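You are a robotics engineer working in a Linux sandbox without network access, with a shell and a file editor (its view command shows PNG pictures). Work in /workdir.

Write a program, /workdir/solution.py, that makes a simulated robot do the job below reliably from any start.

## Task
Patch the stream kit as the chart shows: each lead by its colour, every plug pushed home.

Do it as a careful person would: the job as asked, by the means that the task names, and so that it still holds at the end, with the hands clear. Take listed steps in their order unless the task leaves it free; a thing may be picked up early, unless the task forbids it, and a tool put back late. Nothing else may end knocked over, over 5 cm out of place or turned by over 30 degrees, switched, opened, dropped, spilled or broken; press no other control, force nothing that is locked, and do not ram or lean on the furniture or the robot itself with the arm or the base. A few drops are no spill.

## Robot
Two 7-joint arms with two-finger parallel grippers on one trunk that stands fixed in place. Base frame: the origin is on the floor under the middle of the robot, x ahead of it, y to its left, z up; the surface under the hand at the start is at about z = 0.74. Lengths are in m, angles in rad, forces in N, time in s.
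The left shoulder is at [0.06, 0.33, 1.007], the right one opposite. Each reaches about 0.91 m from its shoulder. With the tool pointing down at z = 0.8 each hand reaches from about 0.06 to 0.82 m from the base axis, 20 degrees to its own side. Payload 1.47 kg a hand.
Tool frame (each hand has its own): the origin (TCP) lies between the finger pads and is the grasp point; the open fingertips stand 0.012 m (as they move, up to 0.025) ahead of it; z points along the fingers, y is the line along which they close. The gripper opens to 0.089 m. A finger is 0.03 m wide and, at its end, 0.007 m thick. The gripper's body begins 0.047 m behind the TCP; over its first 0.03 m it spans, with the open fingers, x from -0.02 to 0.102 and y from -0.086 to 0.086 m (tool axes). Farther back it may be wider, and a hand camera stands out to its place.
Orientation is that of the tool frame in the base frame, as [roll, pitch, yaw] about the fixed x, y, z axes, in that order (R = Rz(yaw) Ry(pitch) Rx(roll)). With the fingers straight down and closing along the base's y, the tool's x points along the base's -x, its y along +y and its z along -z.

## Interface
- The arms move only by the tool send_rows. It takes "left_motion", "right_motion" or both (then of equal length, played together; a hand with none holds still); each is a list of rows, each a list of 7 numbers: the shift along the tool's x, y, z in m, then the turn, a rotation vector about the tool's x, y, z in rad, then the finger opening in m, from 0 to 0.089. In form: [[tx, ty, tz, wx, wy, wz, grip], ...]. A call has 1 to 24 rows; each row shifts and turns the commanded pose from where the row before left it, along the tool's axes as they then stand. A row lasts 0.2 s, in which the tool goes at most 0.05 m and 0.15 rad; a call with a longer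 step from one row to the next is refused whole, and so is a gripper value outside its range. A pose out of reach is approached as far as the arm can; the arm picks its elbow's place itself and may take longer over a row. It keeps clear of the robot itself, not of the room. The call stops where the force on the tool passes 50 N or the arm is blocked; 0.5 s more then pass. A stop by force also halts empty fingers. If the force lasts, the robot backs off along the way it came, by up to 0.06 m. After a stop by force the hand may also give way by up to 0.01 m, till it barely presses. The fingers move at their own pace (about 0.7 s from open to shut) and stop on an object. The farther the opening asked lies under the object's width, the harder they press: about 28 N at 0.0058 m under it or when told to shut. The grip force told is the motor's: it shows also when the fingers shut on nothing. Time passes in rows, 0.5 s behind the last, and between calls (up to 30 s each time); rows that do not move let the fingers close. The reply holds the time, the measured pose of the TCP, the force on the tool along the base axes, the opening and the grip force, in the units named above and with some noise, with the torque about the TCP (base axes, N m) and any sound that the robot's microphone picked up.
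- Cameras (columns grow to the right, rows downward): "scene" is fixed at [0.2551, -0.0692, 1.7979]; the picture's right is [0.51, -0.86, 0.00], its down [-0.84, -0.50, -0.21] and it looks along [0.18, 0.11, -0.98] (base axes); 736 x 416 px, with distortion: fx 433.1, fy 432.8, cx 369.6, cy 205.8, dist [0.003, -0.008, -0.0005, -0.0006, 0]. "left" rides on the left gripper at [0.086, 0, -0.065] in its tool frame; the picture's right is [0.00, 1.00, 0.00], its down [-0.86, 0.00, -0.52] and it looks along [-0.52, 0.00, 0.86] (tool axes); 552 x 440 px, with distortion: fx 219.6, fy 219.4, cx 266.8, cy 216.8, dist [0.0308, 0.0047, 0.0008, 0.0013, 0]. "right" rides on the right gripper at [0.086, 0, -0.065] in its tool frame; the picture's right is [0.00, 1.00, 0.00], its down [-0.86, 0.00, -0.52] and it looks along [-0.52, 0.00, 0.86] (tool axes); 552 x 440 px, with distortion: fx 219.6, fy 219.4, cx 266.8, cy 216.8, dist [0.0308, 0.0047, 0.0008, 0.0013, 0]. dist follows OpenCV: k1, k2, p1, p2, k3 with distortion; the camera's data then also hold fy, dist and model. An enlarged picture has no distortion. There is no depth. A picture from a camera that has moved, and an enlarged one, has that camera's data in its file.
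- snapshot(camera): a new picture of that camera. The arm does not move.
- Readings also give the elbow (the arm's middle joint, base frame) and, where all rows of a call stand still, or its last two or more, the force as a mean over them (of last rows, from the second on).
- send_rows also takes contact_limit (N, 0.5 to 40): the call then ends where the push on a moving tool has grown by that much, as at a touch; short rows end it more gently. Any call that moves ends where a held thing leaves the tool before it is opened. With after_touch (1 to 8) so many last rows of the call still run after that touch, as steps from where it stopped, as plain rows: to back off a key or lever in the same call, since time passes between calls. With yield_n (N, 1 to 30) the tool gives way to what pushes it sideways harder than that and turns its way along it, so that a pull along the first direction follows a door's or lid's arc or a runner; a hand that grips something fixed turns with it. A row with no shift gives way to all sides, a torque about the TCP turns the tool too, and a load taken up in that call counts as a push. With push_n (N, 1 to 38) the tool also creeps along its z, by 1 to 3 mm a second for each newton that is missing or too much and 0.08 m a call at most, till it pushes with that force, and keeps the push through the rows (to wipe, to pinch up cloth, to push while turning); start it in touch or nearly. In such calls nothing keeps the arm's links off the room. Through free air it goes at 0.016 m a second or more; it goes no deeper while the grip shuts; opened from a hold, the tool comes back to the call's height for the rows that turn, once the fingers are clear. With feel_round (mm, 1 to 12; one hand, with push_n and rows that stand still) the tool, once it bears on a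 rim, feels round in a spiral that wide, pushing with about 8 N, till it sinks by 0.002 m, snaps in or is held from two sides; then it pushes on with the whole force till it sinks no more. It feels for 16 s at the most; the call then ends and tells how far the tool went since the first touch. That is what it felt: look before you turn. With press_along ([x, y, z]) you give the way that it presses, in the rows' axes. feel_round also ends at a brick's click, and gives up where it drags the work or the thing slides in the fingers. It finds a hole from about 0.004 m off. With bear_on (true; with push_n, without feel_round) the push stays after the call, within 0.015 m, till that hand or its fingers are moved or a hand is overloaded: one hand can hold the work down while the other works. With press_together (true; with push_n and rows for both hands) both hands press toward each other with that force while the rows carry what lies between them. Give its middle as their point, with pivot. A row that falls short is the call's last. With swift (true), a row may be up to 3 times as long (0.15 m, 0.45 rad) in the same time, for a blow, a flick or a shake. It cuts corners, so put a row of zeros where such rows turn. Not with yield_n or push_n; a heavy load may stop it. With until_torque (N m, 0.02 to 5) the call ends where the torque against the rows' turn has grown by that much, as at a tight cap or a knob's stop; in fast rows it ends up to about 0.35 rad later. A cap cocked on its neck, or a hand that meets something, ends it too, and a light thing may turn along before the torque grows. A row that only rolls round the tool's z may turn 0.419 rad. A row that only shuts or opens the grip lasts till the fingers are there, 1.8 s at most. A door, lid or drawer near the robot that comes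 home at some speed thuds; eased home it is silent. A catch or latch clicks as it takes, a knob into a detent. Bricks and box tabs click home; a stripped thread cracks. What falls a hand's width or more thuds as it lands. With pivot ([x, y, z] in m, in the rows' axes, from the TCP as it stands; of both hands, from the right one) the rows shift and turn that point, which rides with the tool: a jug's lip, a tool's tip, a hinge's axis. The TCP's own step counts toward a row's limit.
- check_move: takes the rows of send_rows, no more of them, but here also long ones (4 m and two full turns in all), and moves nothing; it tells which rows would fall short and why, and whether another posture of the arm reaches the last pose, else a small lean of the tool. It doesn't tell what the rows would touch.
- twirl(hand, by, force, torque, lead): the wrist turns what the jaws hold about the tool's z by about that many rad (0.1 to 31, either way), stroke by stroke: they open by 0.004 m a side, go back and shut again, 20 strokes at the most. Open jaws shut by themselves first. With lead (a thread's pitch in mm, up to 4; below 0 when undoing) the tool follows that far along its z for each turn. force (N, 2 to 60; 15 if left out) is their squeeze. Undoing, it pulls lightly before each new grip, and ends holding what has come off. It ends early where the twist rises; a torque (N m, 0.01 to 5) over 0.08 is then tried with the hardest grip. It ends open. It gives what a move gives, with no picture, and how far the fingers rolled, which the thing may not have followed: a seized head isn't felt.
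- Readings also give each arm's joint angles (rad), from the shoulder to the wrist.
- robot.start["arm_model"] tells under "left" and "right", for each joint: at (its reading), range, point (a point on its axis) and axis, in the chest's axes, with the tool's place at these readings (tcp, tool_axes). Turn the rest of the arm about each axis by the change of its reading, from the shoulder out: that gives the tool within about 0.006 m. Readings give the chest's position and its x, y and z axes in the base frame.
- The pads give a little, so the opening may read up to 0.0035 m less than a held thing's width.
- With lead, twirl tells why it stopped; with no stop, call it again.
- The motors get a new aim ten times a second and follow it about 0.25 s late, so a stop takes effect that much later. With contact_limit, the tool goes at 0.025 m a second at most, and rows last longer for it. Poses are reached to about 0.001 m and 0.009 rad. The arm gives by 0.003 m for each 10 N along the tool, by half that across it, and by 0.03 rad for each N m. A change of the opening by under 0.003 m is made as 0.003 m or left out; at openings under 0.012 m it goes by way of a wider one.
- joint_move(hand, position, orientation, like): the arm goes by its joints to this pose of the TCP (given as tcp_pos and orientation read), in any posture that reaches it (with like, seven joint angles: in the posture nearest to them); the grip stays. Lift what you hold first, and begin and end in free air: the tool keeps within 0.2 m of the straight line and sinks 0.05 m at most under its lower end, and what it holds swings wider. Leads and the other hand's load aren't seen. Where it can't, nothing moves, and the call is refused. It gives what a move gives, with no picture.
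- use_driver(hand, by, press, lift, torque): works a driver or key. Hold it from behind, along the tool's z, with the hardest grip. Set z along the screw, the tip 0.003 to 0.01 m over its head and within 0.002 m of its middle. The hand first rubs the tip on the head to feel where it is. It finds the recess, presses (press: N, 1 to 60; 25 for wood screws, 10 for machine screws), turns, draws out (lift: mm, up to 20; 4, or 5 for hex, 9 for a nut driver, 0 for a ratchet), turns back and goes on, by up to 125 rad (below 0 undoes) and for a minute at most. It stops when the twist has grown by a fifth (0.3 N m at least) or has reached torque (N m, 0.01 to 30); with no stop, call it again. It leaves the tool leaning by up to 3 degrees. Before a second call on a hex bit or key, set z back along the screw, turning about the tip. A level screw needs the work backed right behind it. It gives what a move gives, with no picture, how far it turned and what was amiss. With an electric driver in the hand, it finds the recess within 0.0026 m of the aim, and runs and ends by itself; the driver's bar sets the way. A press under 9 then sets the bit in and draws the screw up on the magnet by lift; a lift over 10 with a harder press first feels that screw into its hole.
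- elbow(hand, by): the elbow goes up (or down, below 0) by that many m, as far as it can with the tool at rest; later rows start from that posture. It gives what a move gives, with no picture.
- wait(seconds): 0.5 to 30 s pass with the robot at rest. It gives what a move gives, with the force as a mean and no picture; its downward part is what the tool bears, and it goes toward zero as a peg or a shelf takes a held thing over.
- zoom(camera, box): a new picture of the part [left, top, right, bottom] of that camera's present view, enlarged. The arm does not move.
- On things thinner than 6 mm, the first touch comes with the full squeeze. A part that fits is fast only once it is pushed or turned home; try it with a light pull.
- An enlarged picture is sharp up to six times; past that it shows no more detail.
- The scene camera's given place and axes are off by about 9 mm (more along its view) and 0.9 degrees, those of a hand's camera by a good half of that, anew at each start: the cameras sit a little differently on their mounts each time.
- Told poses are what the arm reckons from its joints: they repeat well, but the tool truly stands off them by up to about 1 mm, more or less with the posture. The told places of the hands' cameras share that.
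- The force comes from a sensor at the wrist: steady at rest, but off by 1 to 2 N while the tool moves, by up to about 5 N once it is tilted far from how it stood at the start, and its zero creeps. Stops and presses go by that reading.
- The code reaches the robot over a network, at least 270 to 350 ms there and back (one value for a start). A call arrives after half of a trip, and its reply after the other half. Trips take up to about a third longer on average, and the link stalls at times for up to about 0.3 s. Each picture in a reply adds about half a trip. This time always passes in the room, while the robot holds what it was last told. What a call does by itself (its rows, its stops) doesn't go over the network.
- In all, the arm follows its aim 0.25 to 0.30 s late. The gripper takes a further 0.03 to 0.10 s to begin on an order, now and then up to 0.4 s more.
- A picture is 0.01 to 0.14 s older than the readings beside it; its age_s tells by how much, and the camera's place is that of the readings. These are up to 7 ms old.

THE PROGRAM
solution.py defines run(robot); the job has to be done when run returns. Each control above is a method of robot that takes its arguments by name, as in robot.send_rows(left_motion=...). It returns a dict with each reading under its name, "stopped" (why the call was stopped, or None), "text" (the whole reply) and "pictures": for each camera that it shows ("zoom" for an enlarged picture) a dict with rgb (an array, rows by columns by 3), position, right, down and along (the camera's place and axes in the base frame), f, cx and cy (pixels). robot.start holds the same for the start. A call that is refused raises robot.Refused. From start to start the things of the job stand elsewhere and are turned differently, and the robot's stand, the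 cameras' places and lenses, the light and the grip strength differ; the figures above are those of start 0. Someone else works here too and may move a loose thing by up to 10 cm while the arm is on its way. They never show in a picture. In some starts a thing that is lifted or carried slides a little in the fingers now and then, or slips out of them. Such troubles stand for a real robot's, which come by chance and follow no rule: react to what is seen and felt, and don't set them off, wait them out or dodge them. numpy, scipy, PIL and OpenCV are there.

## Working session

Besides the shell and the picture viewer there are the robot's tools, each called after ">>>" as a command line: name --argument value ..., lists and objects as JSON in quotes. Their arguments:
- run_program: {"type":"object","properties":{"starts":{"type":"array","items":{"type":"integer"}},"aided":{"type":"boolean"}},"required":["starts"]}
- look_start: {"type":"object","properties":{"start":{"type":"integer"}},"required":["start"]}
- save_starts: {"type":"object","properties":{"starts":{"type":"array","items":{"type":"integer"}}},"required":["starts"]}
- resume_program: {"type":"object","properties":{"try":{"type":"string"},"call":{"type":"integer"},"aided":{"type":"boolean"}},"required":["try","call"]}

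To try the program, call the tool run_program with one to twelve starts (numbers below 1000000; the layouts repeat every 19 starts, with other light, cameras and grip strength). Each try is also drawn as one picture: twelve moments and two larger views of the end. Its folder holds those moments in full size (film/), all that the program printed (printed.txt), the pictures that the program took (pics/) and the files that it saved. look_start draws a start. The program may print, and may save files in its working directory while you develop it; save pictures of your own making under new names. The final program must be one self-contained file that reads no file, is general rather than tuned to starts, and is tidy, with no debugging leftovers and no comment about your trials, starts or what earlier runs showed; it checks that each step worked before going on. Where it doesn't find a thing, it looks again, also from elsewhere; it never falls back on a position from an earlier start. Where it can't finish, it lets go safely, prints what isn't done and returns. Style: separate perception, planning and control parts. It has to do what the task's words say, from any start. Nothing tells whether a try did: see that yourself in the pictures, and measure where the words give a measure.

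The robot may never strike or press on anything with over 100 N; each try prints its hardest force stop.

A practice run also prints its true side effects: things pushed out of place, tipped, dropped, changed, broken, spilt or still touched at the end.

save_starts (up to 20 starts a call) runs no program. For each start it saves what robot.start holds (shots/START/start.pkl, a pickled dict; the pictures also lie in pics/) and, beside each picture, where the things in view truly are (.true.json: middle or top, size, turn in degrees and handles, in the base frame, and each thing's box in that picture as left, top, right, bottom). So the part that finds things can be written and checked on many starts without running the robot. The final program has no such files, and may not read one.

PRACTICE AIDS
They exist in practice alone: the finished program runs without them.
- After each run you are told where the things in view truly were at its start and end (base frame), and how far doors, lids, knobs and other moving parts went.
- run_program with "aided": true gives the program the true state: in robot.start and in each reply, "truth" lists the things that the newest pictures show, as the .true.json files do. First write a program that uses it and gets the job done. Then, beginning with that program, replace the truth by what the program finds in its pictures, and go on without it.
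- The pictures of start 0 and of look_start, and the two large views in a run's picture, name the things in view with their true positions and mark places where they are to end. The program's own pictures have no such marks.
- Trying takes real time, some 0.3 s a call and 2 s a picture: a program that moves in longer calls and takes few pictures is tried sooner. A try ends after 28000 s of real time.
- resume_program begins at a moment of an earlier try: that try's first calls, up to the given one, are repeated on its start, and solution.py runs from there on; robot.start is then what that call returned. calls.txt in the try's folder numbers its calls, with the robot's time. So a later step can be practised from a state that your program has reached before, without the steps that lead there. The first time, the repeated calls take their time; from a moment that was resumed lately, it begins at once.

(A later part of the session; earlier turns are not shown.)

```bash
cd /workdir; cat src/3_hold.py src/4_plan.py
```

```text
# ---- The plug in the fingers ----

PINCH = 7 * MM  # where along a plug the pads hold it
BLOOM = 1.5 * MM  # a lit plug looks about this much nearer than it is


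def held_edges(shape, nose_width):
    """A plug's edges as places (along, across, toward the camera): those that run along it, and those across."""
    def sides(first, last, n):
        return [np.linspace(np.multiply(first, [1, side, 1]), np.multiply(last, [1, side, 1]), n) for side in (-1, 1)]

    def bar(s, half, out, n):
        return np.linspace((s, -half, out), (s, half, out), n)

    def arc(s, radius, span, n):
        angles = np.linspace(-span, span, n) * DEG
        return np.column_stack([np.full(n, s), radius * np.sin(angles), radius * np.cos(angles)])

    along = sides((-1, 4.11, 0), (-9, 2.99, 0), 7)
    across = [arc(-10, 2.85, 80, 7)]
    if shape.keyed:
        w, t = nose_width / 2, (sum(NOSE) - nose_width) / 2
        along += sides((34, w, t), (40, w, t), 7) + sides((24, 7.3, 6.7), (28, 7.3, 6.7), 4)
        across += [bar(29.6, 4, 6.7, 9), bar(43, w - 2.2, t - 1.8, 9), *sides((0, 4.9, 0), (0, 6, 0), 3)]
    else:
        along += sides((35, 3.175, 0), (56, 3.175, 0), 8) + sides((23, 7.3, 0.4), (29, 7.3, 0.4), 4)
        across += [arc(24, 7.4, 45, 9), arc(30, 7.3, 45, 7), arc(60, 1.9, 40, 9), *sides((0, 4.9, 4), (0, 6, 2), 3)]
    return np.concatenate(along) * MM, np.concatenate(across) * MM


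def edge_maps(view, blur):
    """How sharp the upright and the level edges of the picture are, each relative to its surroundings."""
    maps = []
    for dx, dy in ((1, 0), (0, 1)):
        smooth = cv2.GaussianBlur(view.rgb.astype(np.float32), (0, 0), sigmaX=blur if dx else 2.5,
                                  sigmaY=blur if dy else 2.5)
        slope = np.linalg.norm(cv2.Sobel(smooth, cv2.CV_32F, dx, dy, ksize=1), axis=2) * blur
        maps.append(slope / (cv2.dilate(slope, np.ones((1 + 16 * dy, 1 + 16 * dx))) + 4))
    return maps


def measure_held(shots, guess):
    """The held plug in the tool frame, and whether a keyed nose has its wide side across the jaws.

    The shots are (view, hand's pose). They tell little about the plug's distance and slant, so these
    stay as guessed unless the plug has clearly slipped.
    """
    side = np.array([0.0, 1.0, 0.0])
    axis = unit(guess.axis * [1, 0, 1])
    frame = np.array([axis, side, np.cross(side, axis)])
    spreads = np.array([10 * MM, 0.7 * MM, 5 * MM, 1.5 * DEG, 20 * DEG])
    maps = {blur: [edge_maps(view, blur) for view, _ in shots] for blur in (2.0, 0.8)}

    def poses(x):
        axes = unit(axis + x[:, 3:] @ frame[1:])
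        return guess.at(PINCH) * [1, 0, 1] + x[:, :3] @ frame - PINCH * axes, axes

    def merit(x, blur, edges):
        rears, axes = poses(x)
        across = unit(side - axes[:, 1:2] * axes)
        frames = np.stack([axes, across, np.cross(across, axes)], 1)
        sharpness = [pick_up(image, view.project(hand.place(rears[:, None] + places @ frames))[0]).mean(1)
                     for (view, hand), images in zip(shots, maps[blur]) for image, places in zip(images, edges)]
        return np.mean(sharpness, 0) - 0.015 * np.square(x / spreads).sum(1)

    def fit(nose_width, slipped):
        edges = held_edges(guess.shape, nose_width)
        grid = np.array(list(product(np.arange(-14, 14.1, 0.5) * MM, np.array([-0.6, 0, 0.6]) * MM,
                                     np.arange(-6, 8.1, 2) * MM if slipped else [0], [0],
                                     np.arange(-30, 30.1, 2) * DEG if slipped else [0])))
        x = grid[merit(grid, 2.0, edges).argmax()]
        steps = np.array([0.4 * MM, 0.2 * MM, (0.01 + slipped) * 0.8 * MM, 0.5 * DEG, (0.01 + slipped) * DEG])
        for blur in maps:
            x, score = climb(lambda trials: merit(trials, blur, edges), x, blur * steps, 10)
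        say('      fit', slipped, nose_width, round(score, 2), (x / [MM, MM, MM, DEG, DEG]).round(1))  #D
        if slipped:
            x[2] -= BLOOM
            score -= 0.08 if abs(x[2]) > 2.5 * MM or abs(x[4]) > 5 * DEG else 1
        rears, axes = poses(x[None])
        return Plug(guess.colour, rears[0], axes[0], score), nose_width == max(NOSE)

    fits = [fit(*case) for case in product(NOSE if guess.shape.keyed else NOSE[:1], (False, True))]
    return max(fits, key=lambda option: option[0].score)


# ======================================================================================
# Planning
# ======================================================================================

RELEASE_OPENING = 22 * MM
CAP_OPENING = 24 * MM
APPROACH = 0.16 * UP
AWKWARD = 3.0  # the cost of a plan above which laying the plug elsewhere is considered


class Chain:
    """An arm's kinematics, for many postures at once."""

    def __init__(self, model, chest):
        self.at = np.array(model["at"])
        self.low, self.high = np.array(model["range"]).T
        self.low[5] = 0.31  # the arm keeps its wrist bent
        points = chest.place(np.array([*model["point"], model["tcp"]]))
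        self.shoulder, self.links = points[0], np.diff(points, axis=0)
        self.axes = unit(np.array(model["axis"]) @ chest.R.T)
        self.tool = chest.R @ np.array(model["tool_axes"]).T
        self.skews = np.array([np.cross(np.eye(3), axis) for axis in self.axes])

    def forward(self, q):
        """Tool places, tool axes, joint places and joint axes."""
        angles = (q - self.at)[..., None, None]
        turns = np.eye(3) + np.sin(angles) * self.skews + (1 - np.cos(angles)) * (self.skews @ self.skews)
        p, R = np.tile(self.shoulder, (len(q), 1)), np.tile(np.eye(3), (len(q), 1, 1))
        joints, axes = [], []
        for i, link in enumerate(self.links):
            joints.append(p)
            axes.append(R @ self.axes[i])
            R = R @ turns[:, i]
            p = p + R @ link
        return p, R @ self.tool, np.stack(joints, 1), np.stack(axes, 1)

    def solve(self, pose, q, rounds):
        """Postures for the pose, grown from q, and their room to the joint limits (below 0: none)."""
        for i in range(rounds):
            p, R, joints, axes = self.forward(q)
            error = np.c_[pose.p - p, 0.15 * np.cross(R, pose.R, axis=-2).sum(-1)]
            jacobian = np.concatenate([np.cross(axes, p[:, None] - joints), 0.3 * axes], 2)
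            inverse = jacobian @ np.linalg.inv(jacobian.transpose(0, 2, 1) @ jacobian + 1e-4 * np.eye(6))
            ease = np.maximum(0, self.low + 0.5 - q) - np.maximum(0, q - self.high + 0.5)
            ease = (ease - 0.06 * q * [1, 0, 1, 0, 1, 0, 0]) * (i < rounds - 3)
            step = ease + np.einsum("nij,nj->ni", inverse, error - np.einsum("nij,ni->nj", jacobian, ease))
            q = np.clip(q + step / np.maximum(1, np.abs(step).max(1, keepdims=True) / 0.35), self.low, self.high)
        p, R, joints, _ = self.forward(q)
        reached = np.linalg.norm(pose.p - p, axis=1) + 0.1 * np.linalg.norm(pose.R - R, axis=(1, 2)) < 3 * MM
        elbow_up = joints[:, 3, 2] > self.shoulder[2] + 0.03
        return q, np.where(reached & elbow_up, np.minimum(q - self.low, self.high - q).min(1), -1)

    def postures(self, pose, near):
        """Distinct postures for the pose; roomy ones and those like the near one come first."""
        bearing = azimuth_of(pose.p - self.shoulder) * self.axes[0, 2]
        seeds = [(bearing + swing, 0, -swing, 2.1, roll, 1.3, twist)
                 for swing, roll, twist in product((-0.8, 0.8), (-0.9, 0.9), (-2.4, -0.8, 0.8, 2.4))]
        q, room = self.solve(pose, np.array([near, *seeds]), 36)
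        cost = strain(room) + 0.12 * np.abs(q - near).sum(1)
        kept = []
        for i in np.argsort(cost):
            if room[i] > 0.02 and all(np.abs(q[i] - other).max() > 0.5 for other in kept):
                kept.append(q[i])
        return np.array(kept).reshape(-1, 7)

    def follow(self, poses, q):
        """The least room to the joint limits along the poses, for each starting posture."""
        least = np.full(len(q), np.inf)
        for pose in poses:
            q, room = self.solve(pose, q, 9)
            least = np.minimum(least, room)
        return least


def strain(room):
    """The cost of coming this near to a joint limit."""
    return np.where(room > 0.02, 12 * np.maximum(0, 0.35 - room) ** 2, np.inf)


class Bench:
    """What stands firm: table, devices, chart and the plugs in their sockets."""

    def __init__(self, kit, filled):
        self.kit, self.filled = kit, set(filled)
        posts = [(-8, 8, SOCKET_Y[name] - 8, SOCKET_Y[name] + 8, 0, 42) for name in filled]
        self.solids = np.array(KIT_SOLIDS + posts) * MM
        chart_x = CHART_FOOT + CHART_LEAN * (CHART_TOP + DEVICE_HEIGHT)
        lines = [np.linspace((chart_x, -0.4, CHART_TOP), (chart_x, 0.8, CHART_TOP), 80)]
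        for corners in box_corners(self.solids).reshape(-1, 8, 3):
            for a, b in ((0, 1), (2, 3), (4, 5), (6, 7), (1, 3), (3, 7), (7, 5), (5, 1)):
                count = 2 + int(np.linalg.norm(corners[a] - corners[b]) / (5 * MM))
                lines.append(np.linspace(corners[a], corners[b], count))
        self.edges = kit.place(np.concatenate(lines))

    def distance(self, points):
        """How far the points are from the devices, the seated plugs and the chart."""
        local = self.kit.local(points)
        before_chart = CHART_FOOT + CHART_LEAN * (local[:, 2] + DEVICE_HEIGHT) - local[:, 0]
        return np.minimum(box_distance(local, self.solids), np.maximum(before_chart, local[:, 2] - CHART_TOP))

    def anchor_of(self, colour):
        """Where this lead's cord is fixed, if one of its plugs is in."""
        return next((self.kit.socket(name) + 0.04 * UP for name in PATCH_CHART[colour] if name in self.filled), None)

    def floor_under(self, point):
        """The height of the table or of the device that carries something at this point."""
        local = self.kit.local(point)
        over_device = box_distance(local[None] * [1, 1, 0] - MM * UP, np.array(KIT_SOLIDS) * MM)[0] < 8 * MM
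        return self.kit.p[2] if over_device and local[2] > -2 * MM else self.kit.table

    def clearance(self, pose, opening):
        """How far the hand keeps from everything firm; the fingertips may come down to the table."""
        boxes = hand_boxes(opening)
        corners = box_corners(boxes)
        corners = pose.place(np.stack([corners, corners * [1, -1, 1]], 1).reshape(-1, 3))
        gaps = [self.distance(corners).min(), corners[32:, 2].min() - self.kit.table]
        near = self.edges[np.linalg.norm(self.edges - pose.place(-0.12 * UP), axis=1) < 0.2]
        return min(gaps + [hand_distance(pose, boxes, near).min(initial=1.0)])


def fingertip_height(pose):
    return pose.place(FINGER_HEEL * [[1, 1, 1], [-1, 1, 1]])[:, 2].min()


def hand_distance(pose, boxes, points):
    local = pose.local(points)
    local[:, 1] = np.abs(local[:, 1])
    return box_distance(local, boxes)


def tightness(gap, wanted):
    """A cost that grows as a gap falls below the wanted one, and forbids a collision."""
    return np.inf if gap < 1 * MM else 1.5 * max(0, 1 - gap / wanted) ** 2


def viewpoint(target, back, side, distance, heading, mount):
    """The hand's pose that looks at the target from this far, above the fingers in the picture.

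    The camera stands off the vertical by the angle back along the heading and by side to its left.
    """
    offset = unit(UP + np.tan(back) * level(heading) + np.tan(side) * level(heading + 90 * DEG))
    R = tool_axes(heading, back - 11 * DEG)
    return Pose(target + distance * offset - R @ mount.p, R)


class Clutter:
    """The loose plugs and cords around a plug, leaving out the stretch of its own cord that is given."""

    def __init__(self, survey, target, own_cord=()):
        balls = [(plug.at(s), GRIP_RADIUS if s < GRIP_LENGTH - 4 * MM else 4 * MM)
                 for plug in survey.plugs if plug is not target for s in np.arange(4 * MM, plug.shape.length, 4 * MM)]
        self.balls = np.array([ball for ball, _ in balls]).reshape(-1, 3)
        self.radii = np.array([radius for _, radius in balls])
        own = survey.cords[target.colour]
        for point in own_cord:
            own = own[np.linalg.norm((own - point) * [1, 1, 0.5], axis=1) > 7 * MM]
        self.foreign = np.concatenate([cord for colour, cord in survey.cords.items() if colour != target.colour])
        self.cords = np.concatenate([own, self.foreign])

    def cords_near(self, point, reach):
        return self.cords[np.linalg.norm(self.cords - point, axis=1) < reach]

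    def plug_gap(self, pose, boxes):
        return (hand_distance(pose, boxes, self.balls) - self.radii).min(initial=1.0)

    def cord_count(self, pose, boxes, cords):
        return np.sum(np.clip((CORD_RADIUS + 0.7 * MM - hand_distance(pose, boxes, cords)) / (2 * MM), 0, 1))

    def finger_cost(self, entry, opening, shut, width):
        """For what the fingers land on, and what they sweep up as they close."""
        fingers, closed = hand_boxes(opening)[:2], hand_boxes(width + 3 * MM)[:1]
        way, cords = [entry.shifted(lift * MM * UP) for lift in (0, 6, 14, 25)], self.cords_near(shut.p, 0.06)
        gap = min(self.plug_gap(pose, fingers) for pose in way)
        landed = max(self.cord_count(pose, fingers, cords) for pose in way)
        swept = self.cord_count(shut, closed, cords)
        return (2 * tightness(min(gap, self.plug_gap(shut, closed) + 3 * MM) + 2 * MM, 6 * MM)
                + 3 * np.tanh(landed / 4) + 1.5 * np.tanh(swept / 4))

    def body_cost(self, pose, opening):
        """For the cords that the rest of the hand presses down on its way, or that could hook round a finger."""
        body, cords = hand_boxes(opening)[2:], self.cords_near(pose.p, 0.25)
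        if self.plug_gap(pose, body) < 0:
            return np.inf
        way = [pose.shifted(lift * MM * UP) for lift in (0, 15, 35, 60)]
        throat = np.array([(-13, 13, 0, opening / MM / 2 + 4, -50, 2)]) * MM
        return (sum(0.4 * np.tanh(self.cord_count(passed, body, cords) / 8) for passed in way)
                + 5 * np.tanh(max(self.cord_count(passed, throat, self.foreign) for passed in way) / 15))


@dataclass(frozen=True)
class Grasp:
    """The open fingers come down at entry, and close on something this wide while the hand moves over to shut.

    Where they close on the cord, slack is the cord's length from there to the plug, which is taken as straight.
    """
    plug: Plug
    shut: Pose
    width: float = 2 * GRIP_RADIUS
    slack: float = 0.0
    entry: Pose = None
    opening: float = None
    cost: float = 0.0

    @property
    def held(self):
        """The plug in the tool frame, once the fingers have centred it."""
        plug = self.plug.seen_from(self.shut)
        axis = unit(plug.axis * [1, 0, 1])
        return Plug(plug.colour, plug.at(PINCH) * [1, 0, 1] - PINCH * axis, axis)

    @property
    def spot(self):
        return self.shut.place(FINGER_HEEL * [0, 0, 1])

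    def following(self, plug):
        """The same grasp on the plug where it lies now."""
        swing = turn((azimuth_of(plug.axis) - azimuth_of(self.plug.axis)) * UP)
        old, new = self.plug.at(PINCH), plug.at(PINCH) * [1, 1, 0] + self.plug.at(PINCH) * UP
        entry, shut = (Pose(new + swing @ (pose.p - old), swing @ pose.R) for pose in (self.entry, self.shut))
        return replace(self, plug=plug, entry=entry, shut=shut)


def with_entry(grasp, bench, clutter, extra):
    """The grasp with the cheapest opening and sideways offset for the fingers to come down; None if there is none."""
    best = replace(grasp, cost=np.inf)
    for play, offset, cost in [(18, 0, 0), (18, 4, 0.15), (18, -4, 0.15), (12, 0, 0.15), (12, 3, 0.4), (12, -3, 0.4),
                               (12, 4.3, 0.6), (12, -4.3, 0.6), (7, 0, 0.6), (6, 1.5, 0.9), (6, -1.5, 0.9)]:
        entry, opening = grasp.shut.shifted(offset * MM * grasp.shut.R[:, 1]), grasp.width + play * MM + extra
        cost += grasp.cost
        if cost < best.cost:
            cost += tightness(bench.clearance(entry, opening), 6 * MM)
        if cost < best.cost:
            cost += clutter.finger_cost(entry, opening, grasp.shut, grasp.width)
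        if cost < best.cost:
            best = replace(grasp, entry=entry, opening=opening, cost=cost)
    if np.isfinite(best.cost):
        best = replace(best, cost=best.cost + clutter.body_cost(best.entry, best.opening))
    return best if np.isfinite(best.cost) else None


def slanted_grasps(plug, survey, bench):
    """Grasps from behind, with the hand slanting down, from which the plug can go into a socket."""
    clutter, rise = Clutter(survey, plug), np.arcsin(plug.axis[2])
    depths = {5.8 * MM: 0, 2 * MM: 0.4} if plug.shape.keyed else {5.8 * MM: 0}
    for slant, skew, depth in product(np.array([30, 37, 44, 52, 62]) * DEG, np.array([0, -15, 15]) * DEG, depths):
        angle = slant + rise
        if not 22 * DEG < angle < 47 * DEG:
            continue
        R = tool_axes(azimuth_of(plug.axis) + skew, slant - 90 * DEG)
        toe = np.interp(angle, [30 * DEG, 45 * DEG], [24.5 * MM, 26 * MM])
        heel = plug.at(toe - 30 * MM * np.sin(angle)) - depth * unit(UP - plug.axis[2] * plug.axis)
        heel[2] = max(heel[2], bench.floor_under(heel) + 1.7 * MM)
        cost = 3 * abs(angle - 32 * DEG) + 3 * abs(skew) + depths[depth]
        yield with_entry(Grasp(plug, Pose(heel - R @ FINGER_HEEL, R), cost=cost), bench, clutter, abs(skew) * 20 * MM)


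def pinches(plug, survey, bench):
    """Grasps from above that serve to lay a plug somewhere else: by its grip, by its bare end or by its cord."""
    step = 8 * MM
    cord = survey.cord_behind(plug, step)
    clutter = Clutter(survey, plug, cord)

    def pinch(lying, point, heading, lean, cost, width, slack=0.0, depth=9 * MM, extra=0.0):
        R = tool_axes(azimuth_of(lying.axis) + heading, lean)
        pose = Pose(point - R @ (FINGER_HEEL * [-0.6 * np.sign(lean), 0, 1]), R)
        height = max(point[2] - depth, bench.floor_under(point) + 1.1 * MM)
        grasp = Grasp(lying, pose.shifted((height - fingertip_height(pose)) * UP), width, slack, cost=cost)
        return with_entry(grasp, bench, clutter, extra)

    for about, (depth, cost) in product((0, np.pi), ((9 * MM, 0), (2.2 * MM, 0.3))):
        for lean in (0, -0.45, 0.45):
            yield pinch(plug, plug.middle, about, lean, cost + 0.3 * abs(lean), 2 * GRIP_RADIUS, depth=depth)
        yield pinch(plug, plug.at(GRIP_LENGTH + 17.5 * MM), about, 0, cost + 0.6, plug.shape.end_width, depth=depth)
    for i, about, lean, skew in product((2, 3, 4, 6, 8, 11, 15, 20), (0, np.pi), (0, -0.45, 0.45), (0, -0.4, 0.4)):
        if i + 1 < len(cord):
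            course = level(azimuth_of(cord[i - 1] - cord[i + 1]))
            straight = Plug(plug.colour, cord[i] + (i * step + BOOT_LENGTH) * course, course)
            yield pinch(straight, cord[i], about + skew, lean, 0.9 + 9 * i * step + abs(skew) + 0.8 * abs(lean),
                        2 * CORD_RADIUS, i * step, extra=2 * MM + abs(skew) * 20 * MM)


def free_places(plug, survey, name, anchor):
    """Places (with their costs) where the plug would lie free and handy, its cord reaching to the anchor if any."""
    kit, clutter = survey.kit, Clutter(survey, plug, survey.cord_behind(plug, 8 * MM))
    places = []
    for x, dy, azimuth in product(np.arange(-0.09, -0.205, -0.0225), np.arange(-0.12, 0.13, 0.03), (75, 100, 125)):
        middle = kit.place(np.array([x, kit.local(plug.middle)[1] + dy, GRIP_RADIUS - DEVICE_HEIGHT]))
        axis = level(azimuth * DEG + kit.yaw)
        place = Plug(plug.colour, middle - axis * plug.shape.coloured / 2, axis)
        if anchor is not None and np.linalg.norm(place.rear - anchor) > 0.7 * CORD_LENGTH:
            continue
        crowding = [np.clip(1 - place.distance(points, -0.04, 0.06).min(initial=1.0) / room, 0, 1)
                    for points, room in ((clutter.balls, 0.04), (clutter.cords, 0.03))]
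        unseen = np.mean([not view.shows(middle, 20) for view in survey.views])
        places.append((place, 4 * crowding[0] + 2 * crowding[1] + unseen + 2 * np.linalg.norm(middle - plug.middle)
                       + 0.5 * np.linalg.norm(axis - plug.axis) + abs(middle[1] - kit.socket(name)[1])
                       + 6 * max(0, x + 0.125)))
    return sorted(places, key=lambda option: option[1])


def laying_way(start, grasp, place, kit):
    """Poses that lay the grasped plug at the place; one that hangs by its cord is drawn out backward."""
    down = grasp.following(place).shut
    above_plug = 0 if grasp.slack else fingertip_height(grasp.shut) - grasp.plug.middle[2] + GRIP_RADIUS
    down = down.shifted((kit.table + max(above_plug + 0.5 * MM, 1.5 * MM) - fingertip_height(down)) * UP)
    lift = min(0.06 + 0.8 * grasp.slack, 0.16)
    return [start.shifted(lift * UP), down.shifted(lift * (UP + 0.6 * place.axis * (grasp.slack > 0))), down]


def upright(held, heading, tip):
    """The hand's pose in which the held plug points straight down with its tip at this place."""
    R = tool_axes(heading, np.arctan2(held.axis[0], held.axis[2]))
    R = turn(np.cross(R @ held.axis, -UP)) @ R
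    return Pose(tip - R @ held.tip, R)


def home_depth(shape):
    return shape.length - GRIP_LENGTH


def backed_off(pose):
    """Where the opened fingers have left an upright plug."""
    return pose.shifted(28 * MM * level(azimuth_of(pose.R[:, 0])) + 22 * MM * UP)


def along(way, step, angle):
    return [pose for a, b in zip(way, way[1:]) for pose in a.way_to(b, step, angle)]


def carry_way(start, held, heading, name, bench):
    """Poses that bring the held plug from the start to just before and above its socket, or None.

    The plug crosses high over the other cords, and so that its own cord stays slack and trails in front of the row.
    """
    kit, socket, anchor = bench.kit, bench.kit.socket(name), bench.anchor_of(held.colour)
    x, y, _ = kit.local(start.place(held.middle)) - kit.local(socket)
    if y > 0.04:
        stops = [(-0.02, y, 0.1), (-0.02, 0, 0.1)]
    elif anchor is not None and socket[1] - anchor[1] > CORD_LENGTH / 2:
        stops = [(min(x, -0.07), min(y, -0.06), 0.085), (-0.07, -0.06, 0.085)]
    else:
        stops = [(min(x, -0.08), y, 0.1), (-0.08, 0, 0.1)]
    risen = start.shifted(max(0, socket[2] + 0.09 - fingertip_height(start)) * UP)
    way = [risen] + [upright(held, heading, socket + kit.R @ stop) for stop in (*stops, (-0.025, 0, 0.03))]
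    gaps = [min(bench.clearance(pose, 2 * GRIP_RADIUS), bench.distance(pose.place(held.tip)[None])[0])
            for pose in along(way, 0.04, 0.25)]
    return way if min(gaps) > 8 * MM else None


def routes(start, held, name, bench, wide=False):
    """The headings in which the hand can bring the held plug home and let go, with their costs and ways.

    A keyed plug has its wide side along the row; wide tells whether that side lies across the jaws.
    """
    if held.shape.keyed:
        headings = {180: 0} if wide else {90: 0, 270: 1}
    else:
        headings = {95: 0, 112: 0.1, 135: 0.3, 155: 0.6, 180: 0.9, 210: 1.2, 245: 1.5}
    tip, found = bench.kit.socket(name) - home_depth(held.shape) * UP, []
    for heading, cost in headings.items():
        heading = heading * DEG + bench.kit.yaw
        home = upright(held, heading, tip + 3 * MM * UP)
        gap = min(bench.clearance(pose, RELEASE_OPENING) for pose in (home, backed_off(home), home.shifted(0.04 * UP)))
        way = carry_way(start, held, heading, name, bench) if gap > 3 * MM else None
        if way is not None:
            found.append((heading, cost + tightness(gap - 2 * MM, 7 * MM), [start, *way, home]))
    return found


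def cap_poses(plug, bench):
    """Poses, the roomiest first, in which the nearly closed fingertips stand on the rear of an upright plug."""
    options = []
    for heading in np.array([95, 135, 180, 225, 265]) * DEG:
        R = tool_axes(heading + bench.kit.yaw, 14 * DEG)
        pose = Pose(plug.rear - R @ (FINGER_HEEL * [0.2, 0, 1]), R)
        beside, home = pose.shifted(-10 * MM * UP), pose.shifted((bench.kit.p[2] + GRIP_LENGTH - plug.rear[2]) * UP)
        gap = min(bench.clearance(passed, CAP_OPENING) for passed in (backed_off(beside), beside, home))
        options.append((tightness(gap, 12 * MM) + 0.1 * heading, pose))
    return [pose for cost, pose in sorted(options, key=lambda option: option[0]) if np.isfinite(cost)]


@dataclass(frozen=True)
class Plan:
    """Which arm takes the plug, how and in what posture; place is where it lays it, if not into the socket."""
    side: str
    grasp: Grasp
    posture: np.ndarray
    cost: float
    place: Plug = None


def plans_for(grasps, sequels, chains, postures):
    """Plans, the cheapest first, that follow a grasp up with one of its sequels (cost, poses, place)."""
    plans = []
    for grasp in sorted(grasps, key=lambda grasp: grasp.cost)[:24]:
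        if plans and grasp.cost > min(plan.cost for plan in plans) + 0.3:
            break
        options = list(sequels(grasp))
        for side, chain in chains.items() if options else ():
            q = chain.postures(grasp.entry.shifted(APPROACH), postures[side])
            for cost, way, place in options if len(q) else ():
                costs = grasp.cost + cost + strain(chain.follow([grasp.shut, *along(way, 0.1, 0.45)], q))
                costs += 0.8 * np.abs(grasp.shut.p[1] + way[-1].p[1] - 2 * chain.shoulder[1])
                if np.isfinite(costs.min()):
                    plans.append(Plan(side, grasp, q[costs.argmin()], costs.min(), place))
    return sorted(plans, key=lambda plan: plan.cost)


def choose_plans(survey, plugs, name, filled, tried, chains, postures):
    """Plans to take a plug straight to the socket or, where that is too awkward, to lay it free first."""
    kit, bench = survey.kit, Bench(survey.kit, filled)

    def rated(plug, grasps):
        """A grasp costs more on a doubtful plug, where it was tried before, or if it leaves the harder plug for later."""
        extra = 6 * max(0, 0.8 - plug.score) + sum(
            2.5 * np.clip((0.04 - bench.distance(other.middle[None])[0]) / 0.025, 0, 1)
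            for other in plugs if other is not plug and other.score > 0.7)
        return [replace(grasp, cost=grasp.cost + extra + 2 * sum(np.linalg.norm(grasp.spot - spot) < 12 * MM
                                                                 for spot in tried))
                for grasp in grasps if grasp is not None]

    def to_socket(grasp):
        for wide in (False, True) if grasp.plug.shape.keyed else (False,):
            for _, cost, way in sorted(routes(grasp.shut, grasp.held, name, bench, wide), key=lambda route: route[1])[:4]:
                yield cost, way, None

    plans = plans_for([grasp for plug in plugs for grasp in rated(plug, slanted_grasps(plug, survey, bench))],
                      to_socket, chains, postures)
    if plans and plans[0].cost < AWKWARD:
        return plans
    for plug in plugs:
        places = free_places(plug, survey, name, bench.anchor_of(plug.colour))[:12]

        def to_table(grasp):
            ways = ((cost, [grasp.shut, *laying_way(grasp.shut, grasp, place, kit)], place) for place, cost in places)
            clear = (option for option in ways if all(bench.clearance(pose, grasp.opening) > 3 * MM
                                                      for pose in along(option[1][1:], 0.03, 0.3)))
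            return [(2 + 0.5 * cost, way, place) for cost, way, place in islice(clear, 2)]

        plans += plans_for(rated(plug, pinches(plug, survey, bench)), to_table, chains, postures)
    return sorted(plans, key=lambda plan: plan.cost)
```

```bash
cd /workdir; wc src/*; head -c 29000 src/5_ctrl.py
```

```text
  213   972  7188 src/1_head.py
  368  2347 17890 src/2_see.py
   85   626  4338 src/3_hold.py
  443  3106 23377 src/4_plan.py
  551  2998 27865 src/5_ctrl.py
 1660 10049 80658 total
# ======================================================================================
# Control
# ======================================================================================

PICTURE = np.array([552, 440])
FINGER_ROW = 243  # the fingers reach up to this row of a hand camera's picture
TRAVEL_OPENING = 30 * MM
CLEAR_HEIGHT = 0.95


class Setback(Exception):
    """A step did not work out; the job goes on from a fresh look."""


class Caught(Exception):
    """A hand cannot be moved away without force."""


class Arm:
    """One arm with its gripper and camera."""

    def __init__(self, robot, side, readings):
        self.robot, self.side, self.readings = robot, side, readings
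        start = robot.start
        self.chain = Chain(start["arm_model"][side], Pose(np.array(start["chest position"]),
                                                          np.array(start["chest axes"]).T))
        picture = start["pictures"][side]
        camera = camera_pose(picture)
        self.mount = Pose(self.pose.local(camera.p), self.pose.R.T @ camera.R)
        self.f, self.centre = picture["f"], np.array([picture["cx"], picture["cy"]])
        self.correction = np.zeros(6)
        self.opening = TRAVEL_OPENING
        self.snapped = False
        self.kit = None

    def _read(self, name):
        return np.array(self.readings[f"{self.side}_{name}"])

    @property
    def pose(self):
        return Pose(self._read("tcp_pos"), Rotation.from_euler("xyz", self._read("orientation")).as_matrix())

    @property
    def joints(self):
        return self._read("joint angles")

    @property
    def force(self):
        return self._read("ft_force")

    @property
    def width(self):
        return float(self._read("width"))

    def _note(self, reply):
        self.readings.update(reply)
        self.snapped |= "snap" in reply["text"]
        return not reply["stopped"]

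    def _rows(self, poses, step, angle):
        rows, last = [], self.pose
        for goal in poses:
            for pose in last.way_to(goal, step, angle):
                rows.append([*last.local(pose.p).tolist(), *turn_between(last.R, pose.R).tolist(), self.opening])
                last = pose
        return rows

    def move(self, *poses, opening=None, limit=None, step=0.035):
        """Go through the poses in straight lines. False if the move was stopped."""
        if opening is not None:
            self.opening = float(opening)
        rows = self._rows(poses, step, 0.12) + [[0.0] * 6 + [self.opening]]
        options = {"contact_limit": limit} if limit else {}
        return all(self._note(self.robot.send_rows(**{f"{self.side}_motion": rows[i:i + 24]}, **options))
                   for i in range(0, len(rows), 24))

    def shift(self, by, **options):
        return self.move(self.pose.shifted(by), **options)

    def grip(self, opening):
        self.opening = float(opening)
        self._note(self.robot.send_rows(**{f"{self.side}_motion": [[0.0] * 6 + [self.opening]] * 2}))

    def press(self, force, rest, turns=((0, 0, 0),) * 6, **options):
        """Push straight down with this force, easing off what pushes sideways, and rock by these turns."""
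        R = self.pose.R
        rows = [[0.0] * 3 + (np.array(by, float) @ R).tolist() + [self.opening] for by in turns]
        rows[0][:3] = (0.35 * MM * (self.force - rest) * [1, 1, 0] @ R).tolist()
        self._note(self.robot.send_rows(**{f"{self.side}_motion": rows}, push_n=force,
                                        press_along=(-UP @ R).tolist(), **options))

    def feel_round(self, reach):
        """Push down lightly and, on a rim, spiral till the tool sinks."""
        self._note(self.robot.send_rows(**{f"{self.side}_motion": [[0.0] * 6 + [self.opening]] * 6}, push_n=6,
                                        press_along=(-UP @ self.pose.R).tolist(), feel_round=reach / MM))

    def reaches(self, *poses):
        try:
            reply = self.robot.check_move(**{f"{self.side}_motion": self._rows(poses, 0.3, 0.9)})
        except self.robot.Refused:
            return False
        return "fall short" not in reply["text"]

    def swing_to(self, pose, posture):
        """Go by the joints. False if the robot finds no way."""
        try:
            return self._note(self.robot.joint_move(
                hand=self.side, position=pose.p.tolist(), like=posture.tolist(),
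                orientation=Rotation.from_matrix(pose.R).as_euler("xyz").tolist()))
        except self.robot.Refused:
            return False

    def look(self, target=None, width=305, above_fingers=True):
        """A picture that is this many of the camera's pixels wide, as nearly centred on the target as can be."""
        size = PICTURE * width / PICTURE[0]
        centre = PICTURE / 2
        if target is not None:
            local = corrected(self.mount, self.correction).local(self.pose.local(target))
            centre = self.centre + self.f * local[:2] / max(local[2], 0.01)
        limit = np.maximum([PICTURE[0], FINGER_ROW if above_fingers else PICTURE[1]], size)
        corner = np.clip(centre - size / 2, 0, limit - size)
        box = [int(v) for v in (*corner, *(corner + size))]
        picture = self.robot.zoom(camera=self.side, box=box)["pictures"]["zoom"]
        view = View(picture, self.correction)
        view.n = picture['n']  #D
        return view


class Patcher:
    """The job, step by step."""

    def __init__(self, robot):
        readings = dict(robot.start)
        self.arms = {side: Arm(robot, side, readings) for side in ("right", "left")}
        self.colour_for = {name: colour for colour, names in PATCH_CHART.items() for name in names}
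        self.order = sorted(self.colour_for, key=SOCKET_Y.get)
        self.filled = {}  # the plug that stands in each socket, as last seen
        self.home = set()
        self.last_seen = {}
        self.tried = []
        self.active = None
        self.collisions = 0

    # ---- Getting about ----

    def bench(self, arm):
        return Bench(arm.kit, self.filled)

    def park(self, arm):
        outward = np.sign(arm.chain.shoulder[1])
        self.travel(arm, Pose(np.array([0.32, 0.56 * outward, 1.08]), tool_axes(90 * DEG, 0)))

    def use(self, side):
        """The arm of this side, with the other one out of its way."""
        if self.active not in (None, side):
            self.park(self.arms[self.active])
        self.active = side
        return self.arms[side]

    def swing_is_clear(self, arm, posture):
        if arm.kit is None:
            return np.abs(posture - arm.joints).max() < 1.0
        p, R, _, _ = arm.chain.forward(np.linspace(arm.joints, posture, 12))
        bench = self.bench(arm)
        return (p[:, 2].min() > min(p[0, 2], p[-1, 2]) - 0.02
                and all(bench.clearance(Pose(*pose), arm.opening) > 15 * MM for pose in zip(p[1:-1], R[1:-1])))

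    def rise(self, arm):
        """Lift the empty hand clear of the cords. Where one is hooked on it, give way and twist it off."""
        for twist in (0.9, -1.8, 1.8, -0.9, 0):
            free = arm.force
            if arm.pose.p[2] > CLEAR_HEIGHT - 0.02 or arm.shift((CLEAR_HEIGHT - arm.pose.p[2]) * UP, limit=5):
                return
            pull = unit(arm.force - free - 0.5 * UP)
            say('   HOOKED', arm.force - free)  #D
            note('hooked', view=arm.look(None, 552, above_fingers=False))  #D
            for pose in (Pose(arm.pose.p + share * pull, turn(twist * UP) @ arm.pose.R) for share in (0.06, 0.03, 0)):
                if self.bench(arm).clearance(pose, 60 * MM) > 5 * MM and fingertip_height(pose) > arm.kit.table + 0.02:
                    arm.move(pose, opening=60 * MM, limit=8)
                    break
        raise Caught(f"a cord is caught on the {arm.side} hand")

    def swing(self, arm, pose, posture):
        """Go by the joints; a hand that is held back on the way returns, and is not sent again."""
        before, joints = arm.pose, arm.joints
        if arm.swing_to(pose, posture):
            return True
        if np.abs(arm.joints - joints).max() > 0.01:
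            arm.swing_to(before, joints)
            self.collisions += 1
            if self.collisions > 2:
                raise Caught(f"the {arm.side} arm is held back again and again")
        return False

    def travel(self, arm, pose, posture=None):
        """Bring the empty hand through free air to the pose."""
        def aloft(low):
            return Pose(np.array([min(low.p[0], 0.38), low.p[1], max(low.p[2], 1.04)]), low.R)

        for goal in [posture] if posture is not None else arm.chain.postures(pose, arm.joints)[:3]:
            if not self.swing_is_clear(arm, goal):
                say('   detour')  #D
                arm.move(aloft(arm.pose))
                self.swing(arm, aloft(pose), goal)
            if self.swing(arm, pose, goal):
                return True
        return False

    def look_from(self, arm, target, back, side, distance, heading=90, width=305):
        """Go to a viewpoint (angles in degrees) and take a picture of the target; None if out of reach."""
        for further in (0, 0.04, 0.08, 0.14):
            pose = viewpoint(target, back * DEG, side * DEG, distance + further, heading * DEG, arm.mount)
            if arm.kit is None or self.bench(arm).clearance(pose, arm.opening) > 0.025:
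                return arm.look(target, width) if self.travel(arm, pose) else None
        return None

    # ---- Finding the kit ----

    def find_kit(self, arm):
        """A first, rough place of the kit: by the blue encoder, confirmed by the sockets beside it."""
        top = 0.74 + DEVICE_HEIGHT
        for x, y in ((0.52, -0.18), (0.52, -0.36), (0.52, 0.02), (0.42, -0.18), (0.62, -0.18), (0.52, 0.2)):
            view = self.look_from(arm, np.array([x, y, top]), 0, 14, 0.37)
            for guess in encoder_guesses(view, top) if view else ():
                close = self.look_from(arm, guess + [0, 0.04, 0], 0, 22, 0.28, width=190)
                spot = close and find_socket(close, "ENCODER IN", guess, 30 * MM)
                if spot is not None:
                    kit = Kit(spot, np.eye(3))
                    if find_socket(close, "SWITCHER VIEW", kit.socket("SWITCHER VIEW"), 14 * MM) is not None:
                        return kit
        raise Setback("the kit was not found")

    def calibrate(self, arm, kit, names):
        """Fix the camera's mounting and the kit's place together, from sockets seen from several sides."""
        arm.kit, sightings = kit, []
        shots = [(0, 20, 0.27, 90), (35, 12, 0.23, 90), (-25, 12, 0.25, 90), (15, 15, 0.22, 130), (-10, 12, 0.24, 35),
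                 (10, 10, 0.22, 90), (0, 25, 0.30, 110), (20, 20, 0.26, 70), (-15, 20, 0.26, 100)]
        for i, shot in enumerate(shots):
            view = self.look_from(arm, arm.kit.socket(names[i % len(names)]), *shot, width=170)
            for name in SOCKET_Y if view else ():
                spot = find_socket(view, name, arm.kit.socket(name), (18 if i < 3 else 12) * MM)
                if spot is not None:
                    sightings.append((view, name, spot))
            if i >= 5 and len({id(view) for view, _, _ in sightings}) >= 6:
                break
        if len({id(view) for view, _, _ in sightings}) < 4:
            raise Setback(f"the {arm.side} camera saw too few sockets")
        arm.kit, arm.correction, miss = adjust(sightings, kit)
        say('CAL', arm.side, arm.kit.p, arm.kit.yaw, arm.correction / MM, miss / MM, len(sightings))  #D
        note('cal', side=arm.side, kit=arm.kit, correction=arm.correction, sightings=sightings, start=kit)  #D

    def prepare(self):
        right, left = self.arms["right"], self.arms["left"]
        for arm in (left, right):
            arm.grip(TRAVEL_OPENING)
        self.park(left)
        kit = self.find_kit(self.use("right"))
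        self.calibrate(right, kit, ["SWITCHER PGM", "ENCODER NET", "SWITCHER AUX", "SWITCHER VIEW", "SWITCHER PGM",
                                    "SCREEN IN"])
        self.calibrate(self.use("left"), right.kit, ["SWITCHER IN 3", "SWITCHER IN 2", "SWITCHER IN 1",
                                                     "SWITCHER IN 3", "SWITCHER IN 2", "STAGE CAM OUT"])

    # ---- Finding a plug ----

    def looker(self, place):
        """The arm that looks at this place; the one at work keeps on while it can."""
        return self.use("left" if place[1] > {"right": 0.17, "left": -0.12}[self.active] else "right")

    def survey(self, place):
        arm = self.looker(place)
        place = np.array([place[0], place[1], arm.kit.table + 0.01])
        views = [self.look_from(arm, place, back, side, 0.33, width=270) for back, side in ((14, -8), (0, 22), (-20, -8))]
        survey = Survey([view for view in views if view], arm.kit, self.filled)
        for plug, name in product(list(survey.plugs), self.order):
            if self.colour_for[name] == plug.colour and plug.stands_at(arm.kit.socket(name)):
                self.filled[name] = plug
                survey.plugs.remove(plug)
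        for colour in {plug.colour for plug in survey.plugs}:
            self.last_seen[colour] = [np.mean([plug.middle for plug in survey.plugs if plug.colour == colour], 0)]
        say('SURVEY', place, [(p.colour, p.middle.round(3).tolist(), round(azimuth_of(p.axis) / DEG), round(np.arcsin(p.axis[2]) / DEG), round(float(p.score), 2)) for p in survey.plugs])  #D
        note('survey', survey=survey, kit=arm.kit, place=place, filled=set(self.filled), side=arm.side)  #D
        return survey

    def search(self, colour):
        """Surveys that show a loose plug of this colour, with those plugs, going along the table."""
        kit = self.arms["right"].kit
        middle = np.mean([kit.socket(name) for name in PATCH_CHART[colour]], 0) + [-0.13, 0.08, -DEVICE_HEIGHT]
        stations = [middle + [0, dy, 0] for dy in (0, 0.26, -0.26, 0.52, -0.52) if abs(middle[1] + dy) < 0.7]
        visited = []
        for station in self.last_seen.get(colour, []) + stations:
            arm = self.looker(station)
            view = self.look_from(arm, station, 0, 0, 0.36)
            spots = thick_spots(view, colour, arm.kit, self.filled) if view else []
            note('spots', view=view, colour=colour, spots=spots, kit=arm.kit)  #D
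            for spot in spots:
                if all(np.linalg.norm(spot - other) > 0.08 for other in visited):
                    visited.append(np.mean([other for other in spots if np.linalg.norm(other - spot) < 0.1], 0))
                    survey = self.survey(visited[-1] - [0, 0.025, 0])
                    plugs = [plug for plug in survey.plugs if plug.colour == colour]
                    if plugs:
                        yield survey, plugs

    # ---- Taking a plug and laying it down ----

    def descend(self, arm, grasp):
        """From above: see that the plug still lies there, bring the fingers down and close them on it."""
        arm.move(grasp.entry.shifted(35 * MM * UP), opening=grasp.opening, limit=8)
        if not grasp.slack:
            view = arm.look(grasp.plug.middle, 170, above_fingers=False)
            plug = fit_plug([view], arm.kit, grasp.plug, 4 * MM, 0.01 * MM, 0.12)
            say('   relook', round(plug.score, 2), 'moved', (plug.middle - grasp.plug.middle) / MM, round((azimuth_of(plug.axis) - azimuth_of(grasp.plug.axis)) / DEG, 1))  #D
            note('relook', view=view, plug=plug, grasp=grasp, kit=arm.kit)  #D
            if plug.score < 0.6 * grasp.plug.score or np.linalg.norm(plug.middle - grasp.plug.middle) > 12 * MM:
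                raise Setback("the plug no longer lies where it was seen")
            grasp = grasp.following(plug)
        arm.move(grasp.entry.shifted(17 * MM * UP), limit=8)
        if not arm.move(grasp.entry, limit=4):
            if arm.pose.p[2] - grasp.entry.p[2] > 3 * MM:
                raise Setback("a finger landed on something")
            grasp = replace(grasp, shut=grasp.shut.shifted((arm.pose.p[2] + 0.7 * MM - grasp.shut.p[2]) * UP))
        arm.move(grasp.shut, opening=0)
        if abs(arm.width - grasp.width) > 2 * MM:
            arm.grip(0)
        if abs(arm.width - grasp.width) > 3.5 * MM:
            raise Setback("the fingers did not close on the plug")
        return replace(grasp, shut=arm.pose)

    def take(self, arm, grasp):
        """Close the fingers as planned; gives the grasp as it was made."""
        self.tried.append(grasp.spot)
        try:
            return self.descend(arm, grasp)
        except Setback:
            self.let_go(arm, grasp.opening)
            raise

    def let_go(self, arm, opening):
        arm.grip(opening)
        self.rise(arm)

    def lay(self, arm, grasp, place):
        """Lay what the hand holds down at the place or, if it is held up on the way, where it came from."""
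        *way, down = laying_way(arm.pose, grasp, place, arm.kit)
        if not arm.move(*way, limit=7):
            say('   lay stopped')  #D
            place, down = grasp.plug, grasp.shut
            arm.move(down.shifted((arm.pose.p[2] - down.p[2]) * UP), limit=7)
        arm.move(down, limit=4)
        note('laid', view=arm.look(place.middle, 300, above_fingers=False), grasp=grasp, place=place)  #D
        self.let_go(arm, grasp.width + 12 * MM)
        self.last_seen[place.colour] = [place.middle]

    # ---- Plugging in ----

    def shot(self, arm, held):
        """A picture of the plug in the fingers, with the hand's pose."""
        if arm.width < 2 * GRIP_RADIUS - 4 * MM:
            raise Setback("the plug slipped out of the fingers")
        view = arm.look(arm.pose.place(held.at(22 * MM)), 175, above_fingers=False)
        note('held', stage='', view=view, held=held, hand=arm.pose, kit=arm.kit)  #D
        return view, arm.pose

    def see_held(self, shots, guess):
        """The plug as it lies in the fingers now, and whether a keyed nose is wide."""
        held, wide = measure_held(shots, guess)
        say('   held', round(held.score, 2), wide, 'dtip', ((held.tip - guess.tip) / MM).round(1), 'dang', round(np.degrees(np.arcsin(held.axis[0]) - np.arcsin(guess.axis[0])), 1))  #D
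        if held.score < 0.35:
            raise Setback("the plug lies askew in the fingers")
        return held, wide

    def carry(self, arm, held, wide, name):
        """Bring the held plug, turned upright, to just before its socket; gives the hand's heading there."""
        options = []
        for heading, cost, way in routes(arm.pose, held, name, self.bench(arm), wide):
            room = arm.chain.follow(along(way, 0.1, 0.45), arm.joints[None])
            options.append((cost + min(strain(room)[0], 3), heading, way))
        for cost, heading, way in sorted(options, key=lambda option: option[0]):
            if arm.reaches(*way[1:]):
                say('   carry', round(heading / DEG), round(cost, 2))  #D
                if not arm.move(*way[1:-1], limit=9):
                    raise Setback("the plug was held up on its way")
                return heading
        raise Setback("the arm cannot bring the plug to its socket like this")

    def enter(self, arm, held, heading, socket, rest):
        """Bring the tip into the socket's mouth. Where it lands beside it, see by how much and try again."""
        def sunk():
            say('   tip', ((arm.pose.place(held.tip) - socket) / MM).round(1), (arm.force - rest).round(1))  #D
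            return socket[2] - arm.pose.place(held.tip)[2] > 5.5 * MM

        for reach in (0, 0, 4 * MM, 8 * MM):
            arm.move(upright(held, heading, socket + 4 * MM * UP), limit=6)
            arm.move(upright(held, heading, socket - 7 * MM * UP), limit=4, step=3 * MM)
            if sunk():
                return
            arm.feel_round(reach) if reach else arm.press(6, rest)
            view, hand = self.shot(arm, held)
            if sunk():
                return
            held, _ = self.see_held([(view, hand)], held)
            resting = hand.local(view.onto(view.project(hand.place(held.tip))[0], socket[2]))
            say('   resting', ((hand.place(resting) - socket) / MM).round(1))  #D
            held = replace(held, rear=held.rear + np.clip(resting - held.tip, -4 * MM, 4 * MM))
            arm.shift(8 * MM * UP)
        raise Setback("the plug did not find the socket's mouth")

    def press_home(self, arm, socket, rest):
        """Push ever harder, and at last rock the plug, until it snaps in; then take the load off again."""
        arm.snapped, force = False, 13
        for _ in range(16):
            before = arm.pose.p[2]
            arm.press(force, rest)
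            say('   push', force, arm.force - rest, round((arm.pose.p[2] - before) / MM, 1), arm.snapped)  #D
            stuck = before - arm.pose.p[2] < 1.5 * MM
            if arm.snapped or (stuck and force == 38):
                break
            force = min(force + 5 * stuck, 38)
        for angle in (2 * DEG, 4 * DEG):
            if not arm.snapped:
                tilts = [0 * UP] + [angle * level(a) for a in np.linspace(0, 2 * np.pi, 13)] + [0 * UP]
                tilts = [tilt / 2 + following / 2 for tilt, following in zip(tilts[:1] + tilts, tilts + tilts[-1:])]
                arm.press(force, rest, np.diff(tilts, axis=0), pivot=arm.pose.local(socket - 5 * MM * UP).tolist())
                say('   rock', force, arm.force - rest, arm.snapped)  #D
        for _ in range(2):
            arm.press(2, rest)

    def plug_in(self, arm, grasp, name):
        """Bring the grasped plug to the socket and push it in."""
        arm.shift(0.06 * UP, limit=9)
        held, wide = self.see_held([self.shot(arm, grasp.held)], grasp.held)
        heading = self.carry(arm, held, wide, name)
        shots, socket = [self.shot(arm, held)], arm.kit.socket(name)
        views = [arm.look(socket, 100, above_fingers=False)]
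        arm.move(upright(held, heading, socket + 20 * MM * UP), upright(held, heading, socket + 10 * MM * UP), limit=8)
        shots.append(self.shot(arm, held))
        held, _ = self.see_held(shots, held)
        socket, seen = pinpoint(views + [shots[-1][0]], name, socket)
        say('   socket off', (socket - arm.kit.socket(name)) / MM, seen, cords_across(shots[-1][0], arm.kit, socket))  #D
        if cords_across(shots[-1][0], arm.kit, socket):
            raise Setback("a cord lies across the socket")
        rest = arm.force
        self.enter(arm, held, heading, socket, rest)
        self.press_home(arm, socket, rest)
        note('athome', socket=socket, name=name, snapped=arm.snapped)  #D

    def withdraw(self, arm, name):
        """Leave the plug in the socket, and see how it stands."""
        arm.grip(RELEASE_OPENING)
        arm.move(backed_off(arm.pose), limit=8)
        self.judge(arm, name, arm.look(arm.kit.socket(name) + 20 * MM * UP, 140, above_fingers=False))
        arm.shift(0.05 * UP + 0.02 * level(azimuth_of(arm.pose.R[:, 0])), limit=6)
        self.rise(arm)

    def judge(self, arm, name, view):
        """Note what the picture shows of this socket's plug."""
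        socket = arm.kit.socket(name)
        plug = standing_plug(view, socket, self.colour_for[name])
        note('judge', view=view, kit=arm.kit, name=name, plug=plug)  #D
        self.filled.pop(name, None)
        self.home.discard(name)
        if plug is not None:
            self.filled[name] = plug
            say('   JUDGE', name, round(plug.score, 2), round((plug.at(GRIP_LENGTH)[2] - socket[2]) / MM, 1))  #D
            if plug.at(GRIP_LENGTH)[2] - socket[2] < 1.6 * MM:
                self.home.add(name)

    def serve(self, name):
        """Take a plug of the right colour and put it into the socket, or lay it where it can be taken."""
        chains = {side: arm.chain for side, arm in self.arms.items()}
        for survey, plugs in islice(self.search(self.colour_for[name]), 2):
            if name in self.filled:
                return self.inspect(name)
            postures = {side: arm.joints for side, arm in self.arms.items()}
            plans = choose_plans(survey, plugs, name, self.filled, self.tried, chains, postures)
            for plan in plans[:5]:
                say('PLAN', plan.side, 'lay' if plan.place else 'plug', plan.grasp.plug.middle, 'width', plan.grasp.width, 'slack', plan.grasp.slack, 'open', round(plan.grasp.opening, 3), 'angle', round(np.degrees(np.arcsin(plan.grasp.held.axis[0]))), 'cost', round(plan.grasp.cost, 2), round(plan.cost, 2), plan.posture.round(2))  #D
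                arm = self.use(plan.side)
                if not (self.travel(arm, plan.grasp.entry.shifted(APPROACH), plan.posture) and arm.reaches(plan.grasp.entry)):
                    continue
                grasp = self.take(arm, plan.grasp)
                if plan.place is not None:
                    return self.lay(arm, grasp, plan.place)
                try:
                    self.plug_in(arm, grasp, name)
                except Setback:
                    if arm.width > 2 * GRIP_RADIUS - 4 * MM:
                        self.lay(arm, grasp, grasp.plug)
                    else:
                        self.let_go(arm, TRAVEL_OPENING)
                    raise
                return self.withdraw(arm, name)
        raise Setback("no plug could be taken")

    def finish(self, name):
        """Push a plug that stands in its socket home, with the fingertips on its rear shoulder."""
        plug = self.filled[name]
        bench = Bench(self.arms[self.active].kit, set(self.filled) - {name})
        for side in sorted(self.arms, key=lambda side: abs(self.arms[side].chain.shoulder[1] - plug.rear[1])):
            for pose in cap_poses(plug, bench):
                arm, beside = self.use(side), pose.shifted(-10 * MM * UP)
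                if self.travel(arm, backed_off(beside).shifted(0.1 * UP)) and arm.reaches(backed_off(beside), beside):
                    arm.move(backed_off(beside), opening=CAP_OPENING, limit=8)
                    arm.move(beside, pose.shifted(3 * MM * UP), limit=8)
                    arm.grip(9.5 * MM)
                    self.press_home(arm, arm.kit.socket(name), arm.force)
                    return self.withdraw(arm, name)
        raise Setback("the plug could not be reached")

    def inspect(self, name):
        """Look at a socket from the front, and from other sides where that shows no plug that is home."""
        socket = self.arms[self.active].kit.socket(name)
        arm = self.looker(socket)
        for back, side in ((0, 38), (30, 25), (-28, 28)):
            view = self.look_from(arm, socket + 15 * MM * UP, back, side, 0.29, width=120)
            if view is not None:
                self.judge(arm, name, view)
            if name in self.home:
                return

    def complete(self, name):
        for _ in range(7):
            if name in self.home:
                return
            say('=====', name)  #D
            try:
                self.finish(name) if name in self.filled else self.serve(name)
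            except Setback as setback:
                print(f"{name}: {setback}")
                say('SETBACK', setback)  #D

    def patch(self):
        self.prepare()
        for _ in range(2):
            for name in self.order:
                self.complete(name)
            for name in reversed(self.order):
                self.inspect(name)
            if len(self.home) == len(self.order):
                break
        self.park(self.arms[self.active])


def run(robot):
    robot = Proxy(robot)  #D
    patcher = Patcher(robot)
    try:
        patcher.patch()
    except (Setback, Caught) as trouble:
        print(f"Stopped: {trouble}.")
    missing = [name for name in patcher.order if name not in patcher.home]
    print(f"Not done: no plug is home in {', '.join(missing)}." if missing else "All ten plugs are home.")
```

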